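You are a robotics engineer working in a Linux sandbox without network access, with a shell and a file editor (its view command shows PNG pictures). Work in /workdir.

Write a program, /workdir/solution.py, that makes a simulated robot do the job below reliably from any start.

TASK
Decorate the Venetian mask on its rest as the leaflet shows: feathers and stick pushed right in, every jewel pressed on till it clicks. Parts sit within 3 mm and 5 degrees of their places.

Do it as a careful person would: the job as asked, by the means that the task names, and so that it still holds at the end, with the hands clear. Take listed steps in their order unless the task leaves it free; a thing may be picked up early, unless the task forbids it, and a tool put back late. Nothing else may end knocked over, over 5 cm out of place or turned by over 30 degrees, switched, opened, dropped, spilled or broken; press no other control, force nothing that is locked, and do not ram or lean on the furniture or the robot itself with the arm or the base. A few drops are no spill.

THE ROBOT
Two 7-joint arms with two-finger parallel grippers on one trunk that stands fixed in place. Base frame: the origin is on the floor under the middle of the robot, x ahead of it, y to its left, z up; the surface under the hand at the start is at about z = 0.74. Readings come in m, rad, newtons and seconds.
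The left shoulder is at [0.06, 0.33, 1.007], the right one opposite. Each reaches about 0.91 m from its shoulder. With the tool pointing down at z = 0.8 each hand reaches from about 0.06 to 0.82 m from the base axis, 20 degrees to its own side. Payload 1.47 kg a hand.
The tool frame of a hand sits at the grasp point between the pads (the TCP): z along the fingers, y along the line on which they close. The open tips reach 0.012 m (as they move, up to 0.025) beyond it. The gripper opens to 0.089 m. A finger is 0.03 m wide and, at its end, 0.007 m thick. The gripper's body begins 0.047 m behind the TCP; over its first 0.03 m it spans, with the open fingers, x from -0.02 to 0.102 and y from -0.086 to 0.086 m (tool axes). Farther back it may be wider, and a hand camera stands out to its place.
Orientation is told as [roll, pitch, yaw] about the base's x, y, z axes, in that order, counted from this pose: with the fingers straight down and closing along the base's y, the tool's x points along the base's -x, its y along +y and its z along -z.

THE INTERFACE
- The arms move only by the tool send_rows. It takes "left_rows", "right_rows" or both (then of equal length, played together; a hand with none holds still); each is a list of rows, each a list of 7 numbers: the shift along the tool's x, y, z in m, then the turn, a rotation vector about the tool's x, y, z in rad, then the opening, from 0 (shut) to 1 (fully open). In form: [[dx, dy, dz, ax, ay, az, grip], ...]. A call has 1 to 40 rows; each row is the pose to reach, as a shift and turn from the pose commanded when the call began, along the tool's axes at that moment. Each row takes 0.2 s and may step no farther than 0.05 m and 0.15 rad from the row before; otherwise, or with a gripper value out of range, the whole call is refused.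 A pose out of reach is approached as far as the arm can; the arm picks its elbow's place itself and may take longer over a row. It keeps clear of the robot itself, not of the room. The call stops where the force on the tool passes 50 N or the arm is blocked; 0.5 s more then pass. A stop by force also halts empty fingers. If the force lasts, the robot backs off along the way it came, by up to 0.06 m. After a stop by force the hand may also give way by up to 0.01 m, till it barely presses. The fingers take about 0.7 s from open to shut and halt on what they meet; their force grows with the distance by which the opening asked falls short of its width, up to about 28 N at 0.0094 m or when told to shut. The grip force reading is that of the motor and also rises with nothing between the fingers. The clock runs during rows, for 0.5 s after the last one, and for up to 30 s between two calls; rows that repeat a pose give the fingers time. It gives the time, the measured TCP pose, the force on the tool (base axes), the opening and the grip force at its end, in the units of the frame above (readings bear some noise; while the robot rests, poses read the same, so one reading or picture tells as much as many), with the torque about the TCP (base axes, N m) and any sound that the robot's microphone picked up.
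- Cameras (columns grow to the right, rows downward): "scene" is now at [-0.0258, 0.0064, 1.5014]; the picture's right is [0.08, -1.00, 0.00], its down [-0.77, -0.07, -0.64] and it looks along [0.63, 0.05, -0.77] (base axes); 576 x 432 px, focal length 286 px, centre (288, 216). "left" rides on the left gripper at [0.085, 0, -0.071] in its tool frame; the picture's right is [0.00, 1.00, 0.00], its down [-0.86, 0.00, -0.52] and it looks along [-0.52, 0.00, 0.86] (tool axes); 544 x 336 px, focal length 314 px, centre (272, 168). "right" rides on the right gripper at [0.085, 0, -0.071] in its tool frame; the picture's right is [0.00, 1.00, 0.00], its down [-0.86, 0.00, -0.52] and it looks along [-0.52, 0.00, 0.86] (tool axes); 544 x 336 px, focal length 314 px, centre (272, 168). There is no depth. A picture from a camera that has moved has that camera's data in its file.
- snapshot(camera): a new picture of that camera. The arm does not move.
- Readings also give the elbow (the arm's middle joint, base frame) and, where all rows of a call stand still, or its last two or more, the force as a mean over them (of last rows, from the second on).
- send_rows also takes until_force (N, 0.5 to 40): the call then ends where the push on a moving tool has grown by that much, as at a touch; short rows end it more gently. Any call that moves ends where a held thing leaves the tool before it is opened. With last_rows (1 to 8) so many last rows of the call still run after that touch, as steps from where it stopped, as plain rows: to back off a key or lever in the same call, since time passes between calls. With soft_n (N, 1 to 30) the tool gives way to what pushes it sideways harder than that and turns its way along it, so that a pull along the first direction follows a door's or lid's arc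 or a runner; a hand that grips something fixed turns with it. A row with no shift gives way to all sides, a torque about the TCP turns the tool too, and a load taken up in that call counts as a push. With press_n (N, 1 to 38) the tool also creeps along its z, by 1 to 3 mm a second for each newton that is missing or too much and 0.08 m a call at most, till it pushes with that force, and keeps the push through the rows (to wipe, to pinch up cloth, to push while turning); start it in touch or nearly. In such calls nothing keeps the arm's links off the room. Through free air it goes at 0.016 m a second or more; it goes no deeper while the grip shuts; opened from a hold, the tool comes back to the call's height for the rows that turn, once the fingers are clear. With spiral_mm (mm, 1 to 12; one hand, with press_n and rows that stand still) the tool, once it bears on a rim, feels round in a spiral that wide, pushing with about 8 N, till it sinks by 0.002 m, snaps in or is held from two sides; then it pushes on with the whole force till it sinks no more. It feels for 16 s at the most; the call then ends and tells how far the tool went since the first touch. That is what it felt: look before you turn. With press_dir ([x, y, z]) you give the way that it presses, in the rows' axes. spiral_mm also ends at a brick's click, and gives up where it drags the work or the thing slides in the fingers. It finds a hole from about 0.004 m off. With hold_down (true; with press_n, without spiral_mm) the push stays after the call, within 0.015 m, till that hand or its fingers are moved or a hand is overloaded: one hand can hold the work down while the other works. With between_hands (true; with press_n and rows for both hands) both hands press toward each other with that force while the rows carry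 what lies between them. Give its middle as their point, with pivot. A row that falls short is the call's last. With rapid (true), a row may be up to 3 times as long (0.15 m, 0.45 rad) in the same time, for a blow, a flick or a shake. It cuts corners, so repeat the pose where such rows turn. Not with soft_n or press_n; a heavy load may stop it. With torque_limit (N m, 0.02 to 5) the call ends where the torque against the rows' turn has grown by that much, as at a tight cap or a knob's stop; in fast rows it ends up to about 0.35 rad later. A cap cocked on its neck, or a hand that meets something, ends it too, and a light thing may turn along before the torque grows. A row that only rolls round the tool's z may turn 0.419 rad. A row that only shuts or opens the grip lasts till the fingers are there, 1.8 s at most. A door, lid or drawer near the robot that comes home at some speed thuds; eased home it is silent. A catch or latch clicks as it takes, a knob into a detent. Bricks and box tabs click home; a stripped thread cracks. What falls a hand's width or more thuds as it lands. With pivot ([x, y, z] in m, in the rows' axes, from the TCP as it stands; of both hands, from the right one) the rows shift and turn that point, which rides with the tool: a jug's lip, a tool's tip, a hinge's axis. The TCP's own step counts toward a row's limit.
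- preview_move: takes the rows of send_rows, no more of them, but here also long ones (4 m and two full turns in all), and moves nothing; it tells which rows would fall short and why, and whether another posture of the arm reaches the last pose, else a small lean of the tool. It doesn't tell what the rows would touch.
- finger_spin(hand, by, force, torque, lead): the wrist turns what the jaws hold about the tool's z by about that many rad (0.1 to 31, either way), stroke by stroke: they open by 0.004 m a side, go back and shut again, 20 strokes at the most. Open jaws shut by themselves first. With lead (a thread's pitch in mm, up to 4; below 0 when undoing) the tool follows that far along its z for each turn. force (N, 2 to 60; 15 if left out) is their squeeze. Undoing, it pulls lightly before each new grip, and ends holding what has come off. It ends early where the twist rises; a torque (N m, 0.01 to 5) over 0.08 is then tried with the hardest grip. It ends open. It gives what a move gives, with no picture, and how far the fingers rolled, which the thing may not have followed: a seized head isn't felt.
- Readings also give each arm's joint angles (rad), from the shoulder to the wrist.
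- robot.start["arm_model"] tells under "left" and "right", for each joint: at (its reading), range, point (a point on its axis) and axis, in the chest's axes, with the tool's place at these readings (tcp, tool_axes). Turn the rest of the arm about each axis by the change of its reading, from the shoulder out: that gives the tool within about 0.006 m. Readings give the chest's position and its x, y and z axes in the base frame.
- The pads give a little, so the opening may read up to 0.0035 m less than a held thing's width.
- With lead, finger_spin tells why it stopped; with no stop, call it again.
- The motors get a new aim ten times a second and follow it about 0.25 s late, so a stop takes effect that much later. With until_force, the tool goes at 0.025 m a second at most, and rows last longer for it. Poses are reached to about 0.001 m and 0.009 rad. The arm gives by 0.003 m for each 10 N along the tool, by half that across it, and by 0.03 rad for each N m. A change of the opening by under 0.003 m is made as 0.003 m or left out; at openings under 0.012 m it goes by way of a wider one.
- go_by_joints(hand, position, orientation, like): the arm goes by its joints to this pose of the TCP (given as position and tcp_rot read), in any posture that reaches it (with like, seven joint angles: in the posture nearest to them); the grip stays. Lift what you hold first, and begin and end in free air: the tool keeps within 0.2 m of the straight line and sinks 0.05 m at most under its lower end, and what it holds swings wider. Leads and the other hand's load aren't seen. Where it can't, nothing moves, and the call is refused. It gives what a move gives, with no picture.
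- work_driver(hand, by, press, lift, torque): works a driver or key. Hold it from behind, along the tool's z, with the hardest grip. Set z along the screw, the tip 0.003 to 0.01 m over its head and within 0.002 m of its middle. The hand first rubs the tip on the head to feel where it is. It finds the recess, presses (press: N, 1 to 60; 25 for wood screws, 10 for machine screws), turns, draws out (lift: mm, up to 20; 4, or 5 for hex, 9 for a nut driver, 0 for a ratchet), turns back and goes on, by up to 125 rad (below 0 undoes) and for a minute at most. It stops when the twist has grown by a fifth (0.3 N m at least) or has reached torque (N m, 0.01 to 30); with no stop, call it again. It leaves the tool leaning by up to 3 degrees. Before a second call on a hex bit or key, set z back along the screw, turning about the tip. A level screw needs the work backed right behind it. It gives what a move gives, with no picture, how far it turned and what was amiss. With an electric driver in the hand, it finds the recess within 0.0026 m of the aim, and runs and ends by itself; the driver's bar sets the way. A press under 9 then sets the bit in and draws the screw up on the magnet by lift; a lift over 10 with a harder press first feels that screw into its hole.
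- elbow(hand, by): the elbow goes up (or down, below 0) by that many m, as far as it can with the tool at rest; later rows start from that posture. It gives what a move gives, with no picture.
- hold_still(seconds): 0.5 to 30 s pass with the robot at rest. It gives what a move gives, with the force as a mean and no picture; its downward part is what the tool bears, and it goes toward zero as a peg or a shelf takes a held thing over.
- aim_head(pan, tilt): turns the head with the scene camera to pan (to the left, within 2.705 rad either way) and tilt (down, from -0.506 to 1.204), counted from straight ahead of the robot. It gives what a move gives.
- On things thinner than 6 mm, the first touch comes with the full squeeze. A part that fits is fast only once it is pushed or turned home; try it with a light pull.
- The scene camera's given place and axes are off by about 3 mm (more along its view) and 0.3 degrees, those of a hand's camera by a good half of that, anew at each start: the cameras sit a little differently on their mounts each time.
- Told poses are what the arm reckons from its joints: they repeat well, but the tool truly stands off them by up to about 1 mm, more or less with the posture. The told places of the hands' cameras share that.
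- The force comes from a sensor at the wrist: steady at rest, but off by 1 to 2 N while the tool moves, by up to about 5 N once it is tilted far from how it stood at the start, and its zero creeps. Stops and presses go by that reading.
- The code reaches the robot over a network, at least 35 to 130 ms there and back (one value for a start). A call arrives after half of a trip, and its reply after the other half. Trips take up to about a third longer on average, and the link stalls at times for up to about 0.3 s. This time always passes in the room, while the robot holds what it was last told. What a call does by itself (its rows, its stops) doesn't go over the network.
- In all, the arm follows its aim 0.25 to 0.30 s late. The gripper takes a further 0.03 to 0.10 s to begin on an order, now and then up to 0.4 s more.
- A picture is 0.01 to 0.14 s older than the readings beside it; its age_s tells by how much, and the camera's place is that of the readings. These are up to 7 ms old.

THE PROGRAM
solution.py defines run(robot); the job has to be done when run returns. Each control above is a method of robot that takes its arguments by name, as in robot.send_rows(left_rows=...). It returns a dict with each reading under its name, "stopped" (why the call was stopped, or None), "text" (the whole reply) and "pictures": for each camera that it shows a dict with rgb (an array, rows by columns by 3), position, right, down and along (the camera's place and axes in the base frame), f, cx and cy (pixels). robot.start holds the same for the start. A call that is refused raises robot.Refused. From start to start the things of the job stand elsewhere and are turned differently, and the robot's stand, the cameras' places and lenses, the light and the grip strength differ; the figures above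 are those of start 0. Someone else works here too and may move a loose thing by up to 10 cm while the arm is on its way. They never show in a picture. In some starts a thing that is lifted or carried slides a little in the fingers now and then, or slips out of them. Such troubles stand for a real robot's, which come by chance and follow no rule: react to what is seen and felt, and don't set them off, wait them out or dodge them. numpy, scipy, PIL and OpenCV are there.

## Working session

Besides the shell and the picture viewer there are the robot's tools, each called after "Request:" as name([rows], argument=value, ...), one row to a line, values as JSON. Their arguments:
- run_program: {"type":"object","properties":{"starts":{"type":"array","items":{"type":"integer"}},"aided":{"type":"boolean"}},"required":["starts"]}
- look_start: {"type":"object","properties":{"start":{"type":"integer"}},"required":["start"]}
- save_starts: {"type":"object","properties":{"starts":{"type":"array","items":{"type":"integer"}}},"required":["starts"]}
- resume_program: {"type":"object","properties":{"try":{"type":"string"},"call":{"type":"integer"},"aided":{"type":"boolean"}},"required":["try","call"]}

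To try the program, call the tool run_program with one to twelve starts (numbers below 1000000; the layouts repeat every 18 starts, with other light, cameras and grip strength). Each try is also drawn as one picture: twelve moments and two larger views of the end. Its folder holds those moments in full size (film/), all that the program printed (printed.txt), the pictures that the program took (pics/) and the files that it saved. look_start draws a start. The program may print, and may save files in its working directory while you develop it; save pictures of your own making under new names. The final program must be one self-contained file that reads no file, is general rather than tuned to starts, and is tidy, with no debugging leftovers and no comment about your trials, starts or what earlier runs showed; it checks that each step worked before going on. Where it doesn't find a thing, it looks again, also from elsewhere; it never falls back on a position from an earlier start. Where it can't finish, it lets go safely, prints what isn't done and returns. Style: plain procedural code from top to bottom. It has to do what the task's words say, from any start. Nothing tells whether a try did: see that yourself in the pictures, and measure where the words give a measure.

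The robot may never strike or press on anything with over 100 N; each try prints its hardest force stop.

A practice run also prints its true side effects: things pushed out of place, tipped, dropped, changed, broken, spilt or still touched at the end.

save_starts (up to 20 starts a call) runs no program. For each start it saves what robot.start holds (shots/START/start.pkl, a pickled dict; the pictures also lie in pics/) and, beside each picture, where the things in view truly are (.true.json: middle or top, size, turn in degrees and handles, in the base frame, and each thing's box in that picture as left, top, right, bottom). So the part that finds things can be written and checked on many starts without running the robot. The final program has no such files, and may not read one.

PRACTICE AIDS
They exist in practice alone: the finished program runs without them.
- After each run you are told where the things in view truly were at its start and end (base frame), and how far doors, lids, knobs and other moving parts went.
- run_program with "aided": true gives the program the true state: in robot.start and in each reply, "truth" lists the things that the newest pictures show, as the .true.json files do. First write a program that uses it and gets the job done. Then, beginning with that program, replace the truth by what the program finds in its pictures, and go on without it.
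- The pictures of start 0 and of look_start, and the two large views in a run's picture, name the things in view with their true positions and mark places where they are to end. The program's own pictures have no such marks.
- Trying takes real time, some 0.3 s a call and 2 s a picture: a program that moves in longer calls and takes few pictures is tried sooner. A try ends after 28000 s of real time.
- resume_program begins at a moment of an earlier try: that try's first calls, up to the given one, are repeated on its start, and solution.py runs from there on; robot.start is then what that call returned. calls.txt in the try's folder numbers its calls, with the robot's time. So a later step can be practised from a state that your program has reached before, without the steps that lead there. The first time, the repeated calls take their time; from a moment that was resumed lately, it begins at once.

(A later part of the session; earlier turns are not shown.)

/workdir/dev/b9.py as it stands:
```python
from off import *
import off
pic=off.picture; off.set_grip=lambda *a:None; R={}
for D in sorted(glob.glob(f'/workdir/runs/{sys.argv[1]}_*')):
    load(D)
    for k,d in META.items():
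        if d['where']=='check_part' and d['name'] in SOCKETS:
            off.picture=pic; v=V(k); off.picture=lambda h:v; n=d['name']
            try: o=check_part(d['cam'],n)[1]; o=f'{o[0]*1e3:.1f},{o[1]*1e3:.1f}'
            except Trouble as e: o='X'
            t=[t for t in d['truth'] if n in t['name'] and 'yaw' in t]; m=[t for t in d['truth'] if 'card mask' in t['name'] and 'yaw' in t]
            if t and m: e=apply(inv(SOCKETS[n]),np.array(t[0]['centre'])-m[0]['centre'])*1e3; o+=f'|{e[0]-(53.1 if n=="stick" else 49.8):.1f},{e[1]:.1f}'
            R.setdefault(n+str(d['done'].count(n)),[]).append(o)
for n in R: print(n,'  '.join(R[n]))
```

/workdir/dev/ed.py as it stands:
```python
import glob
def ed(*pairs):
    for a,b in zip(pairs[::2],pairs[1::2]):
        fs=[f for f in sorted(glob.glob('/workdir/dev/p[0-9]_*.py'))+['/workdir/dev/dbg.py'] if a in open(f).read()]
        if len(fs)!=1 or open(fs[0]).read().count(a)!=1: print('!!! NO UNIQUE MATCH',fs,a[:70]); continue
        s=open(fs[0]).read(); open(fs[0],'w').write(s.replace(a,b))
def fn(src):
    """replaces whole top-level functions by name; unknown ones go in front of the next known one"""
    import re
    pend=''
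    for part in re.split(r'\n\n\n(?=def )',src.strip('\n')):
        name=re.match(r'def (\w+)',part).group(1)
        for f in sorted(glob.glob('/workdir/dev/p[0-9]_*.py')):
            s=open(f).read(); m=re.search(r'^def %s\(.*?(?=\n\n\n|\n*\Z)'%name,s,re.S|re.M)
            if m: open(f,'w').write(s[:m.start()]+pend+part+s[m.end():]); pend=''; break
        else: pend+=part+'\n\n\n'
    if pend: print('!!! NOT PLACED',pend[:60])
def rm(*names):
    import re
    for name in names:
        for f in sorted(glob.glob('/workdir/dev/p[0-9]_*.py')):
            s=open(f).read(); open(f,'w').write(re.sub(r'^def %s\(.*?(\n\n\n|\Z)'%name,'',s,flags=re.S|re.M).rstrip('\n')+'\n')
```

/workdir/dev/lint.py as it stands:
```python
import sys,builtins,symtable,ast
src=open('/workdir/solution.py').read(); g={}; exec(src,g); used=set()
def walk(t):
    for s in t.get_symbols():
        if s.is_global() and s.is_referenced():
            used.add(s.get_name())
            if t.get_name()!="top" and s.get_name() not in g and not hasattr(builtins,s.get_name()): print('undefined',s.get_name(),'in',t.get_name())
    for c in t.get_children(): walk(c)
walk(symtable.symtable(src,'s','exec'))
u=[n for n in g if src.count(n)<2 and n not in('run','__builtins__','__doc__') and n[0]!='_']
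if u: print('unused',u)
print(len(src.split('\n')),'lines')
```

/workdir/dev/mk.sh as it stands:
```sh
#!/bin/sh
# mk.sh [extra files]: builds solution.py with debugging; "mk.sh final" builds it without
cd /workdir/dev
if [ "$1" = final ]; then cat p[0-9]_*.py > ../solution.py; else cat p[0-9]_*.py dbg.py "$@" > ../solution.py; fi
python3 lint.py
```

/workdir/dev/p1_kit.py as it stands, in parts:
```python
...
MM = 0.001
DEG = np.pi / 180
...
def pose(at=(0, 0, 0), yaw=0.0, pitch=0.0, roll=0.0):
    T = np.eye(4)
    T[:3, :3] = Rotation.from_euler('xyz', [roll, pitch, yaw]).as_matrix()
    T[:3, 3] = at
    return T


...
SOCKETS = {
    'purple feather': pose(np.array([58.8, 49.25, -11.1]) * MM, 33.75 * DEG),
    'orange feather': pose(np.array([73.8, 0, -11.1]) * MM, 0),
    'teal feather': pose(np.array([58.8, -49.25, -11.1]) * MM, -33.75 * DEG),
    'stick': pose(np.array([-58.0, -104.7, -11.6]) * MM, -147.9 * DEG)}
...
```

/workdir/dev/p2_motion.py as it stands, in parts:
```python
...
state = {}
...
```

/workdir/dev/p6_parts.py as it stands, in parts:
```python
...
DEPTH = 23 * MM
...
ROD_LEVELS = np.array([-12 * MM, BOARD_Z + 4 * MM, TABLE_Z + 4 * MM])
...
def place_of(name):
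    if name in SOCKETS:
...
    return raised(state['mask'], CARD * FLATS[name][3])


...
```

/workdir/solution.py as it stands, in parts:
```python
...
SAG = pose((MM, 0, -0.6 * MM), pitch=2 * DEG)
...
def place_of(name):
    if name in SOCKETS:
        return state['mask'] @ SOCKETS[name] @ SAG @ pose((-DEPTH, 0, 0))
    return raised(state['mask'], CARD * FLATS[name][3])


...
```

View /workdir/pics/a.png

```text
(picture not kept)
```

```bash
cd /workdir/dev; cat > /tmp/e8.py <<'EOF'
import sys; sys.path.insert(0,'/workdir/dev')
from ed import *
ed("SAG = pose((MM, 0, -0.6 * MM), pitch=2 * DEG)","STICK_SAG = pose((0, 0, -0.6 * MM), pitch=2.9 * DEG)\nFEATHER_SAG = pose((MM, 0, -0.6 * MM), pitch=2 * DEG)",
"        return state['mask'] @ SOCKETS[name] @ SAG @ pose((-DEPTH, 0, 0))","        sag = STICK_SAG if name == 'stick' else FEATHER_SAG\n        return state['mask'] @ SOCKETS[name] @ sag @ pose((-DEPTH, 0, 0))")
EOF
python3 /tmp/e8.py; python3 b9.py 023 | grep stick | cut -c1-330; ./mk.sh x3.py
```

```text
stick0 0.8,-0.5|0.9,-0.5  -0.6,0.6|1.4,0.4  0.7,-0.8|0.1,0.1  -0.1,-0.3|0.6,0.9  0.7,-0.4|0.1,0.1  0.4,-0.3|0.1,0.1  0.5,-0.3|0.6,0.9  0.1,-0.6|0.1,0.1  0.8,-0.1|0.6,0.9  -0.3,-0.4|0.1,0.1  0.6,-0.2|0.6,0.9  0.6,-0.3|0.6,0.9
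stick1 3.8,-1.3|5.4,-0.9  0.6,-1.2|0.9,-0.5  2.5,1.5|5.0,0.5  -0.5,2.5|1.4,0.4  4.4,-0.1|6.2,-1.4  0.6,-0.4|1.2,-1.8  2.1,1.1|4.5,-0.4  -0.6,1.3|0.9,-0.5  3.3,0.2|4.5,-0.4  0.7,0.5|0.9,-0.5  2.5,1.1|4.5,-0.4  0.4,0.7|0.9,-0.5  3.0,-0.3|5.0,0.5  -0.4,0.1|0.9,-0.5  3.0,-0.0|5.0,0.5  1.0,0.3|1.4,0.4  1.2,1.3|3.7,0.2  -0.6,1.7|0.6,0
1601 lines
```

Request:
run_program(starts=[55,63,64,66,69,71,76,72,75,79,85,88], aided=true)

```text
start 55: the program ran to its end; ended at 1271 s after 709 calls; force stops 0; side effects: none; picture: runs/024_start55/film.png
truly, at the start (base frame, m): lilac crown middle [0.513, 0.26, 0.761], turned -90.0 degrees; pink petal middle [0.516, 0.128, 0.761], turned -90.0 degrees; left yellow brow middle [0.394, 0.265, 0.761], turned -90.0 degrees; left pink frill middle [0.416, 0.135, 0.761], turned -90.0 degrees; right yellow brow middle [0.378, -0.405, 0.761], turned -90.0 degrees; right pink frill middle [0.376, -0.275, 0.761], turned -90.0 degrees; purple feather middle [0.556, -0.348, 0.765], turned -180.0 degrees; orange feather middle [0.502, -0.405, 0.765], turned -180.0 degrees; teal feather middle [0.448, -0.348, 0.765], turned -180.0 degrees; gold stick middle [0.283, -0.381, 0.765], turned -180.0 degrees; red jewel middle [0.313, -0.008, 0.758], turned -90.0 degrees; green jewel middle [0.313, 0.037, 0.757], turned -90.0 degrees; card mask middle [0.427, -0.07, 0.774], turned -90.0 degrees; mask work board middle [0.408, -0.07, 0.758], turned -90.0 degrees; mask leaflet middle [0.794, 0.026, 0.873], turned -102.0 degrees
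truly, at the end (base frame, m): lilac crown middle [0.469, -0.069, 0.779], turned -90.0 degrees; pink petal middle [0.454, -0.069, 0.783], turned -90.0 degrees; left yellow brow middle [0.431, -0.001, 0.779], turned -91.0 degrees; left pink frill middle [0.387, 0.031, 0.779], turned -89.0 degrees; right yellow brow middle [0.43, -0.136, 0.779], turned -91.0 degrees; right pink frill middle [0.385, -0.168, 0.779], turned -90.0 degrees; purple feather middle [0.53, 0.009, 0.763], turned -56.0 degrees; orange feather middle [0.553, -0.069, 0.763], turned -90.0 degrees; teal feather middle [0.527, -0.149, 0.763], turned -126.0 degrees; gold stick middle [0.324, -0.202, 0.762], turned 123.0 degrees; blue jewel middle [0.451, 0.022, 0.788], turned -150.0 degrees; folded teal t-shirt middle [0.563, -0.604, 0.771], turned -89.0 degrees; red tape gun middle [0.437, -0.836, 0.769], turned 10.0 degrees; folded teal t-shirt middle [0.573, -0.6, 0.75], turned -91.0 degrees
FAILED left cheek

start 63: the program ran to its end; ended at 2059 s after 1148 calls; force stops 0; side effects: sm jewel5 is still touched; picture: runs/024_start63/film.png
truly, at the start (base frame, m): lilac crown middle [0.563, 0.41, 0.761], turned -90.0 degrees; pink petal middle [0.566, 0.278, 0.761], turned -90.0 degrees; left yellow brow middle [0.444, 0.415, 0.761], turned -90.0 degrees; left pink frill middle [0.466, 0.285, 0.761], turned -90.0 degrees; right yellow brow middle [0.428, -0.255, 0.761], turned -90.0 degrees; right pink frill middle [0.426, -0.125, 0.761], turned -90.0 degrees; purple feather middle [0.606, -0.198, 0.765], turned 180.0 degrees; orange feather middle [0.552, -0.255, 0.765], turned 180.0 degrees; teal feather middle [0.498, -0.198, 0.765], turned 180.0 degrees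; gold stick middle [0.333, -0.231, 0.765], turned -180.0 degrees; red jewel middle [0.336, 0.141, 0.758], turned -29.0 degrees; white pearl stud middle [0.316, -0.054, 0.758], turned 128.0 degrees; green jewel middle [0.365, 0.205, 0.757], turned -93.0 degrees; blue jewel middle [0.375, 0.297, 0.757], turned -43.0 degrees; teal jewel middle [0.376, 0.374, 0.757], turned -49.0 degrees; card mask middle [0.477, 0.08, 0.774], turned -90.0 degrees
truly, at the end (base frame, m): lilac crown middle [0.52, 0.082, 0.779], turned -90.0 degrees; pink petal middle [0.505, 0.082, 0.783], turned -90.0 degrees; left yellow brow middle [0.481, 0.149, 0.779], turned -89.0 degrees; left pink frill middle [0.435, 0.18, 0.779], turned -87.0 degrees; right yellow brow middle [0.481, 0.013, 0.779], turned -89.0 degrees; right pink frill middle [0.437, -0.019, 0.779], turned -90.0 degrees; purple feather middle [0.579, 0.159, 0.763], turned -56.0 degrees; orange feather middle [0.603, 0.081, 0.763], turned -90.0 degrees; teal feather middle [0.579, 0.003, 0.763], turned -125.0 degrees; gold stick middle [0.375, -0.054, 0.762], turned 34.0 degrees; red jewel middle [0.497, 0.081, 0.793], turned -30.0 degrees; red tape gun middle [0.487, -0.686, 0.769], turned 10.0 degrees; brown carton left bottom flap middle [0.408, -0.86, 0.748], turned to 0.0 degrees (shut 90.0, open 0.0); brown carton front bottom flap middle [0.404, -0.895, 0.742], turned to 0.0 degrees (shut 90.0, open 0.0); brown carton left wall middle [0.493, -0.86, 0.748], turned to 2.0 degrees (shut 90.0, open 0.0); folded teal t-shirt middle [0.613, -0.455, 0.771], turned -89.0 degrees
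truly, parts that move: brown carton left bottom flap turns from 90 (shut) to 0 (open) degrees: 0 at the start, 0 to 0 on the way, 0 at the end; brown carton front bottom flap turns from 90 (shut) to 0 (open) degrees: 0 at the start, 0 to 0 on the way, 0 at the end; brown carton left wall turns from 90 (shut) to 0 (open) degrees: 2 at the start, 2 to 2 on the way, 2 at the end
FAILED left crown
FAILED right inner brow

start 64: the program ran to its end; ended at 497 s after 236 calls; force stops 0; side effects: none; picture: runs/024_start64/film.png
truly, at the start (base frame, m): lilac crown middle [0.663, 0.26, 0.761], turned -90.0 degrees; pink petal middle [0.666, 0.128, 0.761], turned -90.0 degrees; left yellow brow middle [0.544, 0.265, 0.761], turned -90.0 degrees; left pink frill middle [0.566, 0.135, 0.761], turned -90.0 degrees; right yellow brow middle [0.528, -0.405, 0.761], turned -90.0 degrees; right pink frill middle [0.526, -0.275, 0.761], turned -90.0 degrees; purple feather middle [0.706, -0.348, 0.765], turned -180.0 degrees; orange feather middle [0.652, -0.405, 0.765], turned -180.0 degrees; teal feather middle [0.598, -0.348, 0.765], turned -180.0 degrees; gold stick middle [0.433, -0.381, 0.765], turned -180.0 degrees; red jewel middle [0.463, -0.008, 0.758], turned -90.0 degrees; white pearl stud middle [0.368, 0.211, 0.747], turned 100.0 degrees; green jewel middle [0.463, 0.037, 0.757], turned -90.0 degrees; green jewel middle [0.418, 0.037, 0.757], turned -90.0 degrees; blue jewel middle [0.463, 0.082, 0.757], turned -90.0 degrees; blue jewel middle [0.402, 0.109, 0.757], turned -58.0 degrees
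truly, at the end (base frame, m): lilac crown middle [0.663, 0.261, 0.761], turned -90.0 degrees; pink petal middle [0.667, 0.129, 0.761], turned -90.0 degrees; left yellow brow middle [0.544, 0.265, 0.761], turned -90.0 degrees; left pink frill middle [0.567, 0.135, 0.761], turned -90.0 degrees; right yellow brow middle [0.532, -0.405, 0.761], turned -90.0 degrees; right pink frill middle [0.529, -0.275, 0.761], turned -90.0 degrees; purple feather middle [0.68, 0.01, 0.764], turned -56.0 degrees; orange feather middle [0.607, -0.4, 0.754], turned 170.0 degrees; teal feather middle [0.683, -0.145, 0.764], turned 58.0 degrees; gold stick middle [0.477, -0.203, 0.762], turned 122.0 degrees; red jewel middle [0.465, -0.008, 0.758], turned -90.0 degrees
FAILED orange feather

start 66: the program ran to its end; ended at 1637 s after 847 calls; force stops 0; side effects: none; picture: runs/024_start66/film.png
truly, at the start (base frame, m): lilac crown middle [0.613, 0.31, 0.761], turned -90.0 degrees; pink petal middle [0.616, 0.178, 0.761], turned -90.0 degrees; left yellow brow middle [0.494, 0.315, 0.761], turned -90.0 degrees; left pink frill middle [0.516, 0.185, 0.761], turned -90.0 degrees; right yellow brow middle [0.478, -0.355, 0.761], turned -90.0 degrees; right pink frill middle [0.476, -0.225, 0.761], turned -90.0 degrees; purple feather middle [0.656, -0.298, 0.765], turned 180.0 degrees; orange feather middle [0.602, -0.355, 0.765], turned 180.0 degrees; teal feather middle [0.548, -0.298, 0.765], turned 180.0 degrees; gold stick middle [0.383, -0.331, 0.765], turned -180.0 degrees; red jewel middle [0.391, 0.003, 0.758], turned 121.0 degrees; green jewel middle [0.391, 0.09, 0.757], turned -14.0 degrees; blue jewel middle [0.413, 0.132, 0.757], turned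 -90.0 degrees; blue jewel middle [0.407, 0.164, 0.757], turned -57.0 degrees; blue jewel middle [0.367, 0.161, 0.757], turned -52.0 degrees; teal jewel middle [0.415, 0.266, 0.757], turned 124.0 degrees
truly, at the end (base frame, m): lilac crown middle [0.569, -0.019, 0.779], turned -90.0 degrees; pink petal middle [0.555, -0.02, 0.783], turned -90.0 degrees; left yellow brow middle [0.53, 0.047, 0.779], turned -90.0 degrees; left pink frill middle [0.486, 0.08, 0.779], turned -90.0 degrees; right yellow brow middle [0.53, -0.087, 0.779], turned -90.0 degrees; right pink frill middle [0.485, -0.119, 0.779], turned -91.0 degrees; purple feather middle [0.628, 0.058, 0.763], turned -56.0 degrees; orange feather middle [0.652, -0.02, 0.763], turned -90.0 degrees; teal feather middle [0.628, -0.098, 0.763], turned -124.0 degrees; gold stick middle [0.423, -0.153, 0.762], turned 122.0 degrees; red tape gun middle [0.537, -0.786, 0.769], turned 10.0 degrees; folded teal t-shirt middle [0.663, -0.555, 0.771], turned -89.0 degrees
FAILED upper middle

start 69: the program ran to its end; ended at 1203 s after 685 calls; force stops 0; side effects: none; picture: runs/024_start69/film.png
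truly, at the start (base frame, m): lilac crown middle [0.563, 0.31, 0.761], turned -90.0 degrees; pink petal middle [0.566, 0.178, 0.761], turned -90.0 degrees; left yellow brow middle [0.444, 0.315, 0.761], turned -90.0 degrees; left pink frill middle [0.466, 0.185, 0.761], turned -90.0 degrees; right yellow brow middle [0.428, -0.355, 0.761], turned -90.0 degrees; right pink frill middle [0.426, -0.225, 0.761], turned -90.0 degrees; purple feather middle [0.606, -0.298, 0.765], turned -180.0 degrees; orange feather middle [0.552, -0.355, 0.765], turned -180.0 degrees; teal feather middle [0.498, -0.298, 0.765], turned -180.0 degrees; gold stick middle [0.333, -0.331, 0.765], turned -180.0 degrees; red jewel middle [0.354, 0.018, 0.758], turned -63.0 degrees; teal jewel middle [0.401, 0.194, 0.757], turned 151.0 degrees; card mask middle [0.477, -0.02, 0.774], turned -90.0 degrees; mask work board middle [0.458, -0.02, 0.758], turned -90.0 degrees; mask leaflet middle [0.8, 0.056, 0.873], turned -94.0 degrees; folded teal t-shirt middle [0.613, -0.554, 0.771], turned -89.0 degrees
truly, at the end (base frame, m): lilac crown middle [0.52, -0.019, 0.779], turned -90.0 degrees; pink petal middle [0.505, -0.019, 0.783], turned -90.0 degrees; left yellow brow middle [0.48, 0.049, 0.779], turned -89.0 degrees; left pink frill middle [0.436, 0.08, 0.779], turned -92.0 degrees; right yellow brow middle [0.481, -0.086, 0.779], turned -90.0 degrees; right pink frill middle [0.435, -0.119, 0.779], turned -92.0 degrees; purple feather middle [0.577, 0.061, 0.763], turned -54.0 degrees; orange feather middle [0.602, -0.019, 0.763], turned -90.0 degrees; teal feather middle [0.578, -0.097, 0.763], turned -124.0 degrees; gold stick middle [0.374, -0.152, 0.762], turned 122.0 degrees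; blue jewel middle [0.5, 0.072, 0.788], turned 100.0 degrees; red tape gun middle [0.487, -0.786, 0.769], turned 10.0 degrees; folded teal t-shirt middle [0.613, -0.554, 0.771], turned -89.0 degrees; folded teal t-shirt middle [0.623, -0.55, 0.75], turned -91.0 degrees

start 71: the program ran to its end; ended at 1390 s after 763 calls; force stops 0; side effects: none; picture: runs/024_start71/film.png
truly, at the start (base frame, m): lilac crown middle [0.613, 0.36, 0.761], turned -90.0 degrees; pink petal middle [0.616, 0.228, 0.761], turned -90.0 degrees; left yellow brow middle [0.494, 0.365, 0.761], turned -90.0 degrees; left pink frill middle [0.516, 0.235, 0.761], turned -90.0 degrees; right yellow brow middle [0.478, -0.305, 0.761], turned -90.0 degrees; right pink frill middle [0.476, -0.175, 0.761], turned -90.0 degrees; purple feather middle [0.656, -0.248, 0.765], turned -180.0 degrees; orange feather middle [0.602, -0.305, 0.765], turned -180.0 degrees; teal feather middle [0.548, -0.248, 0.765], turned -180.0 degrees; gold stick middle [0.383, -0.281, 0.765], turned -180.0 degrees; red jewel middle [0.413, 0.092, 0.758], turned -90.0 degrees; white pearl stud middle [0.314, -0.135, 0.747], turned -16.0 degrees; green jewel middle [0.4, 0.143, 0.757], turned -16.0 degrees; green jewel middle [0.308, 0.126, 0.746], turned 45.0 degrees; blue jewel middle [0.413, 0.182, 0.757], turned -90.0 degrees; blue jewel middle [0.379, 0.175, 0.757], turned 28.0 degrees
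truly, at the end (base frame, m): lilac crown middle [0.57, 0.031, 0.779], turned -90.0 degrees; pink petal middle [0.555, 0.031, 0.783], turned -91.0 degrees; left yellow brow middle [0.531, 0.098, 0.779], turned -90.0 degrees; left pink frill middle [0.486, 0.131, 0.779], turned -89.0 degrees; right yellow brow middle [0.53, -0.037, 0.779], turned -90.0 degrees; right pink frill middle [0.485, -0.069, 0.779], turned -92.0 degrees; purple feather middle [0.628, 0.109, 0.763], turned -55.0 degrees; orange feather middle [0.652, 0.03, 0.763], turned -91.0 degrees; teal feather middle [0.628, -0.047, 0.763], turned -124.0 degrees; gold stick middle [0.423, -0.102, 0.762], turned 116.0 degrees; red tape gun middle [0.537, -0.736, 0.769], turned 10.0 degrees; brown carton left bottom flap middle [0.458, -0.91, 0.748], turned to 0.0 degrees (shut 90.0, open 0.0); folded teal t-shirt middle [0.663, -0.504, 0.771], turned -89.0 degrees
truly, parts that move: brown carton left bottom flap turns from 90 (shut) to 0 (open) degrees: 0 at the start, 0 to 0 on the way, 0 at the end
FAILED left outer brow

start 76: the program ran to its end; ended at 1150 s after 668 calls; force stops 0; side effects: none; picture: runs/024_start76/film.png
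truly, at the start (base frame, m): lilac crown middle [0.563, 0.41, 0.761], turned -90.0 degrees; pink petal middle [0.566, 0.278, 0.761], turned -90.0 degrees; left yellow brow middle [0.444, 0.415, 0.761], turned -90.0 degrees; left pink frill middle [0.466, 0.285, 0.761], turned -90.0 degrees; right yellow brow middle [0.428, -0.255, 0.761], turned -90.0 degrees; right pink frill middle [0.426, -0.125, 0.761], turned -90.0 degrees; purple feather middle [0.606, -0.198, 0.765], turned -180.0 degrees; orange feather middle [0.552, -0.255, 0.765], turned -180.0 degrees; teal feather middle [0.498, -0.198, 0.765], turned -180.0 degrees; gold stick middle [0.333, -0.231, 0.765], turned -180.0 degrees; red jewel middle [0.363, 0.142, 0.758], turned -90.0 degrees; green jewel middle [0.363, 0.187, 0.757], turned -90.0 degrees; blue jewel middle [0.353, 0.219, 0.757], turned 131.0 degrees; blue jewel middle [0.318, 0.232, 0.757], turned -90.0 degrees; blue jewel middle [0.353, 0.286, 0.757], turned 77.0 degrees; blue jewel middle [0.318, 0.277, 0.757], turned -90.0 degrees
truly, at the end (base frame, m): lilac crown middle [0.519, 0.081, 0.779], turned -90.0 degrees; pink petal middle [0.505, 0.081, 0.783], turned -90.0 degrees; left yellow brow middle [0.48, 0.148, 0.779], turned -90.0 degrees; left pink frill middle [0.434, 0.18, 0.779], turned -88.0 degrees; right yellow brow middle [0.481, 0.014, 0.779], turned -90.0 degrees; right pink frill middle [0.436, -0.019, 0.779], turned -89.0 degrees; purple feather middle [0.578, 0.16, 0.763], turned -56.0 degrees; orange feather middle [0.602, 0.082, 0.763], turned -89.0 degrees; teal feather middle [0.579, 0.004, 0.763], turned -123.0 degrees; gold stick middle [0.374, -0.053, 0.762], turned 123.0 degrees; red jewel middle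 [0.496, 0.081, 0.793], turned -91.0 degrees; blue jewel middle [0.5, -0.01, 0.788], turned -173.0 degrees; red tape gun middle [0.487, -0.686, 0.769], turned 10.0 degrees; brown carton left bottom flap middle [0.408, -0.86, 0.748], turned to 0.0 degrees (shut 90.0, open 0.0); brown carton front bottom flap middle [0.405, -0.895, 0.742], turned to 0.0 degrees (shut 90.0, open 0.0); brown carton left wall middle [0.493, -0.86, 0.748], turned to 2.0 degrees (shut 90.0, open 0.0)
truly, parts that move: brown carton left bottom flap turns from 90 (shut) to 0 (open) degrees: 0 at the start, 0 to 0 on the way, 0 at the end; brown carton front bottom flap turns from 90 (shut) to 0 (open) degrees: 0 at the start, 0 to 0 on the way, 0 at the end; brown carton left wall turns from 90 (shut) to 0 (open) degrees: 2 at the start, 2 to 2 on the way, 2 at the end

start 72: the program ran to its end; ended at 631 s after 316 calls; force stops 0; side effects: none; picture: runs/024_start72/film.png
truly, at the start (base frame, m): lilac crown middle [0.563, 0.46, 0.761], turned -90.0 degrees; pink petal middle [0.566, 0.328, 0.761], turned -90.0 degrees; left yellow brow middle [0.444, 0.465, 0.761], turned -90.0 degrees; left pink frill middle [0.466, 0.335, 0.761], turned -90.0 degrees; right yellow brow middle [0.428, -0.205, 0.761], turned -90.0 degrees; right pink frill middle [0.426, -0.075, 0.761], turned -90.0 degrees; purple feather middle [0.606, -0.148, 0.765], turned -180.0 degrees; orange feather middle [0.552, -0.205, 0.765], turned -180.0 degrees; teal feather middle [0.498, -0.148, 0.765], turned -180.0 degrees; gold stick middle [0.333, -0.181, 0.765], turned -180.0 degrees; red jewel middle [0.363, 0.192, 0.758], turned -90.0 degrees; green jewel middle [0.363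, 0.237, 0.757], turned -90.0 degrees; blue jewel middle [0.363, 0.282, 0.757], turned -90.0 degrees; teal jewel middle [0.37, 0.399, 0.757], turned 135.0 degrees; card mask middle [0.477, 0.13, 0.774], turned -90.0 degrees; mask work board middle [0.458, 0.13, 0.758], turned -90.0 degrees
truly, at the end (base frame, m): lilac crown middle [0.563, 0.461, 0.761], turned -90.0 degrees; pink petal middle [0.566, 0.329, 0.761], turned -90.0 degrees; left yellow brow middle [0.444, 0.465, 0.761], turned -90.0 degrees; left pink frill middle [0.466, 0.335, 0.761], turned -90.0 degrees; right yellow brow middle [0.43, -0.205, 0.761], turned -90.0 degrees; right pink frill middle [0.427, -0.075, 0.761], turned -90.0 degrees; purple feather middle [0.579, 0.209, 0.763], turned -56.0 degrees; orange feather middle [0.603, 0.131, 0.764], turned -90.0 degrees; teal feather middle [0.579, 0.053, 0.764], turned -123.0 degrees; gold stick middle [0.33, -0.157, 0.763], turned 164.0 degrees; red jewel middle [0.364, 0.192, 0.758], turned -90.0 degrees; white pearl stud middle [0.301, 0.413, 0.758], turned 91.0 degrees; green jewel middle [0.364, 0.237, 0.757], turned -90.0 degrees; green jewel middle [0.307, 0.222, 0.757], turned -80.0 degrees; blue jewel middle [0.364, 0.282, 0.757], turned -90.0 degrees; teal jewel middle [0.37, 0.399, 0.757], turned 135.0 degrees
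truly, parts that move: brown carton left bottom flap turns from 90 (shut) to 0 (open) degrees: 0 at the start, 0 to 0 on the way, 0 at the end; brown carton front bottom flap turns from 90 (shut) to 0 (open) degrees: 0 at the start, 0 to 0 on the way, 0 at the end; brown carton left wall turns from 90 (shut) to 0 (open) degrees: 2 at the start, 2 to 2 on the way, 2 at the end
FAILED stick

start 75: the program ran to its end; ended at 544 s after 253 calls; force stops 0; side effects: none; picture: runs/024_start75/film.png
truly, at the start (base frame, m): lilac crown middle [0.613, 0.26, 0.761], turned -90.0 degrees; pink petal middle [0.616, 0.128, 0.761], turned -90.0 degrees; left yellow brow middle [0.494, 0.265, 0.761], turned -90.0 degrees; left pink frill middle [0.516, 0.135, 0.761], turned -90.0 degrees; right yellow brow middle [0.478, -0.405, 0.761], turned -90.0 degrees; right pink frill middle [0.476, -0.275, 0.761], turned -90.0 degrees; purple feather middle [0.656, -0.348, 0.765], turned -180.0 degrees; orange feather middle [0.602, -0.405, 0.765], turned -180.0 degrees; teal feather middle [0.548, -0.348, 0.765], turned -180.0 degrees; gold stick middle [0.383, -0.381, 0.765], turned -180.0 degrees; red jewel middle [0.413, -0.008, 0.758], turned -90.0 degrees; white pearl stud middle [0.369, -0.281, 0.758], turned -122.0 degrees; green jewel middle [0.413, 0.037, 0.757], turned -90.0 degrees; blue jewel middle [0.413, 0.082, 0.757], turned -90.0 degrees; blue jewel middle [0.413, 0.127, 0.757], turned -90.0 degrees; teal jewel middle [0.437, 0.163, 0.757], turned -69.0 degrees
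truly, at the end (base frame, m): lilac crown middle [0.614, 0.261, 0.761], turned -89.0 degrees; pink petal middle [0.618, 0.129, 0.761], turned -89.0 degrees; left yellow brow middle [0.495, 0.265, 0.761], turned -89.0 degrees; left pink frill middle [0.518, 0.135, 0.761], turned -89.0 degrees; right yellow brow middle [0.486, -0.405, 0.761], turned -89.0 degrees; right pink frill middle [0.482, -0.275, 0.761], turned -89.0 degrees; purple feather middle [0.632, 0.012, 0.764], turned 125.0 degrees; orange feather middle [0.657, -0.068, 0.764], turned -90.0 degrees; teal feather middle [0.538, -0.348, 0.754], turned 179.0 degrees; gold stick middle [0.43, -0.203, 0.762], turned 122.0 degrees; red tape gun middle [0.537, -0.836, 0.769], turned 10.0 degrees; folded teal t-shirt middle [0.663, -0.604, 0.771], turned -89.0 degrees; folded teal t-shirt middle [0.673, -0.6, 0.75], turned -91.0 degrees
FAILED teal feather

start 79: the program ran to its end; ended at 1766 s after 936 calls; force stops 0; side effects: none; picture: runs/024_start79/film.png
truly, at the start (base frame, m): lilac crown middle [0.663, 0.36, 0.761], turned -90.0 degrees; pink petal middle [0.666, 0.228, 0.761], turned -90.0 degrees; left yellow brow middle [0.544, 0.365, 0.761], turned -90.0 degrees; left pink frill middle [0.566, 0.235, 0.761], turned -90.0 degrees; right yellow brow middle [0.528, -0.305, 0.761], turned -90.0 degrees; right pink frill middle [0.526, -0.175, 0.761], turned -90.0 degrees; purple feather middle [0.706, -0.248, 0.765], turned 180.0 degrees; orange feather middle [0.652, -0.305, 0.765], turned 180.0 degrees; teal feather middle [0.598, -0.248, 0.765], turned 180.0 degrees; gold stick middle [0.433, -0.281, 0.765], turned -180.0 degrees; red jewel middle [0.446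, 0.054, 0.758], turned -111.0 degrees; white pearl stud middle [0.375, -0.017, 0.747], turned 1.0 degrees; green jewel middle [0.463, 0.137, 0.757], turned -90.0 degrees; green jewel middle [0.39, 0.149, 0.757], turned 50.0 degrees; blue jewel middle [0.463, 0.182, 0.757], turned -90.0 degrees; blue jewel middle [0.375, 0.186, 0.746], turned 21.0 degrees
truly, at the end (base frame, m): lilac crown middle [0.62, 0.03, 0.779], turned -91.0 degrees; pink petal middle [0.605, 0.03, 0.783], turned -91.0 degrees; left yellow brow middle [0.581, 0.098, 0.779], turned -90.0 degrees; left pink frill middle [0.561, 0.197, 0.757], turned -96.0 degrees; right yellow brow middle [0.58, -0.037, 0.779], turned -90.0 degrees; right pink frill middle [0.535, -0.069, 0.779], turned -92.0 degrees; purple feather middle [0.681, 0.108, 0.763], turned -57.0 degrees; orange feather middle [0.704, 0.029, 0.763], turned -91.0 degrees; teal feather middle [0.68, -0.047, 0.763], turned -123.0 degrees; gold stick middle [0.474, -0.103, 0.762], turned 122.0 degrees; red tape gun middle [0.587, -0.736, 0.769], turned 10.0 degrees
FAILED left frill
FAILED left crown

start 85: the program ran to its end; ended at 1223 s after 682 calls; force stops 0; side effects: none; picture: runs/024_start85/film.png
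truly, at the start (base frame, m): lilac crown middle [0.563, 0.41, 0.761], turned -90.0 degrees; pink petal middle [0.566, 0.278, 0.761], turned -90.0 degrees; left yellow brow middle [0.444, 0.415, 0.761], turned -90.0 degrees; left pink frill middle [0.466, 0.285, 0.761], turned -90.0 degrees; right yellow brow middle [0.428, -0.255, 0.761], turned -90.0 degrees; right pink frill middle [0.426, -0.125, 0.761], turned -90.0 degrees; purple feather middle [0.606, -0.198, 0.765], turned 180.0 degrees; orange feather middle [0.552, -0.255, 0.765], turned 180.0 degrees; teal feather middle [0.498, -0.198, 0.765], turned 180.0 degrees; gold stick middle [0.333, -0.231, 0.765], turned -180.0 degrees; red jewel middle [0.363, 0.142, 0.758], turned -90.0 degrees; green jewel middle [0.363, 0.187, 0.757], turned -90.0 degrees; blue jewel middle [0.363, 0.232, 0.757], turned -90.0 degrees; blue jewel middle [0.399, 0.295, 0.757], turned 70.0 degrees; teal jewel middle [0.375, 0.341, 0.757], turned 146.0 degrees; card mask middle [0.477, 0.08, 0.774], turned -90.0 degrees
truly, at the end (base frame, m): lilac crown middle [0.52, 0.081, 0.779], turned -90.0 degrees; pink petal middle [0.504, 0.08, 0.783], turned -90.0 degrees; left yellow brow middle [0.48, 0.148, 0.779], turned -90.0 degrees; left pink frill middle [0.436, 0.181, 0.779], turned -91.0 degrees; right yellow brow middle [0.481, 0.013, 0.779], turned -90.0 degrees; right pink frill middle [0.436, -0.019, 0.779], turned -91.0 degrees; purple feather middle [0.578, 0.159, 0.763], turned -55.0 degrees; orange feather middle [0.602, 0.08, 0.763], turned -91.0 degrees; teal feather middle [0.579, 0.003, 0.763], turned -123.0 degrees; gold stick middle [0.374, -0.053, 0.762], turned 123.0 degrees; blue jewel middle [0.5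, -0.01, 0.788], turned -26.0 degrees; red tape gun middle [0.487, -0.686, 0.769], turned 10.0 degrees; brown carton left bottom flap middle [0.408, -0.86, 0.748], turned to 0.0 degrees (shut 90.0, open 0.0); brown carton front bottom flap middle [0.404, -0.895, 0.742], turned to 0.0 degrees (shut 90.0, open 0.0); brown carton left wall middle [0.493, -0.86, 0.748], turned to 2.0 degrees (shut 90.0, open 0.0); folded teal t-shirt middle [0.613, -0.455, 0.771], turned -89.0 degrees
truly, parts that move: brown carton left bottom flap turns from 90 (shut) to 0 (open) degrees: 0 at the start, 0 to 0 on the way, 0 at the end; brown carton front bottom flap turns from 90 (shut) to 0 (open) degrees: 0 at the start, 0 to 0 on the way, 0 at the end; brown carton left wall turns from 90 (shut) to 0 (open) degrees: 2 at the start, 2 to 2 on the way, 2 at the end

start 88: the program ran to its end; ended at 692 s after 370 calls; force stops 0; side effects: none; picture: runs/024_start88/film.png
truly, at the start (base frame, m): lilac crown middle [0.513, 0.26, 0.761], turned -90.0 degrees; pink petal middle [0.516, 0.128, 0.761], turned -90.0 degrees; left yellow brow middle [0.394, 0.265, 0.761], turned -90.0 degrees; left pink frill middle [0.416, 0.135, 0.761], turned -90.0 degrees; right yellow brow middle [0.378, -0.405, 0.761], turned -90.0 degrees; right pink frill middle [0.376, -0.275, 0.761], turned -90.0 degrees; purple feather middle [0.556, -0.348, 0.765], turned -180.0 degrees; orange feather middle [0.502, -0.405, 0.765], turned -180.0 degrees; teal feather middle [0.448, -0.348, 0.765], turned -180.0 degrees; gold stick middle [0.283, -0.381, 0.765], turned -180.0 degrees; red jewel middle [0.313, -0.008, 0.758], turned -90.0 degrees; card mask middle [0.427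, -0.07, 0.774], turned -90.0 degrees; mask work board middle [0.408, -0.07, 0.758], turned -90.0 degrees; mask leaflet middle [0.73, -0.121, 0.873], turned -89.0 degrees
truly, at the end (base frame, m): lilac crown middle [0.511, 0.257, 0.761], turned -91.0 degrees; pink petal middle [0.512, 0.126, 0.761], turned -91.0 degrees; left yellow brow middle [0.393, 0.265, 0.761], turned -91.0 degrees; left pink frill middle [0.412, 0.134, 0.761], turned -91.0 degrees; right yellow brow middle [0.366, -0.405, 0.761], turned -91.0 degrees; right pink frill middle [0.366, -0.275, 0.761], turned -91.0 degrees; purple feather middle [0.465, -0.346, 0.754], turned -171.0 degrees; orange feather middle [0.545, -0.072, 0.764], turned -91.0 degrees; teal feather middle [0.452, -0.356, 0.755], turned 5.0 degrees; gold stick middle [0.314, -0.203, 0.762], turned 120.0 degrees; red jewel middle [0.307, -0.007, 0.758], turned -91.0 degrees; green jewel middle [0.307, 0.038, 0.757], turned -91.0 degrees; green jewel middle [0.22, 0.024, 0.746], turned 142.0 degrees; blue jewel middle [0.308, 0.083, 0.757], turned -91.0 degrees; blue jewel middle [0.26, 0.116, 0.757], turned -169.0 degrees; blue jewel middle [0.3, 0.144, 0.757], turned 159.0 degrees
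FAILED purple feather
FAILED teal feather
```

```bash
cd /workdir/dev; ls; cat mk.sh; wc -l p*.py
```

```text
a1.py
a10.py
a11.py
a12.py
a2.py
a3.py
a4.py
a5.py
a6.py
a7.py
a8.py
a9.py
b1.py
b2.py
b3.py
b4.py
b5.py
b6.py
b7.py
b8.py
b9.py
bak5
c0.py
c1.py
c20.py
c21.py
c22.py
c23.py
c24.py
c25.py
c26.py
c27.py
c28.py
c29.py
c30.py
c31.py
c32.py
cal0.pkl
cal7.pkl
dbg.py
e1.py
e2.py
e3.py
ed.py
g1.py
jd.py
jlist.pkl
lib0.py
lint.py
maskortho.pkl
mk.sh
mont.py
off.py
ov.pkl
p1_kit.py
p2_motion.py
p3_vision.py
p4_jewelvision.py
p5_find.py
p6_parts.py
p7_jewels.py
p8_run.py
pv.sh
rs.py
st.py
sym.pkl
t1.py
t2.py
t3.py
t4.py
t5.py
t6.py
t7.py
t8.py
v0.py
x1.py
x2.py
x3.py
#!/bin/sh
# mk.sh [extra files]: builds solution.py with debugging; "mk.sh final" builds it without
cd /workdir/dev
if [ "$1" = final ]; then cat p[0-9]_*.py > ../solution.py; else cat p[0-9]_*.py dbg.py "$@" > ../solution.py; fi
python3 lint.py
  180 p1_kit.py
  188 p2_motion.py
  213 p3_vision.py
  187 p4_jewelvision.py
  164 p5_find.py
  246 p6_parts.py
  277 p7_jewels.py
   43 p8_run.py
 1498 total
```

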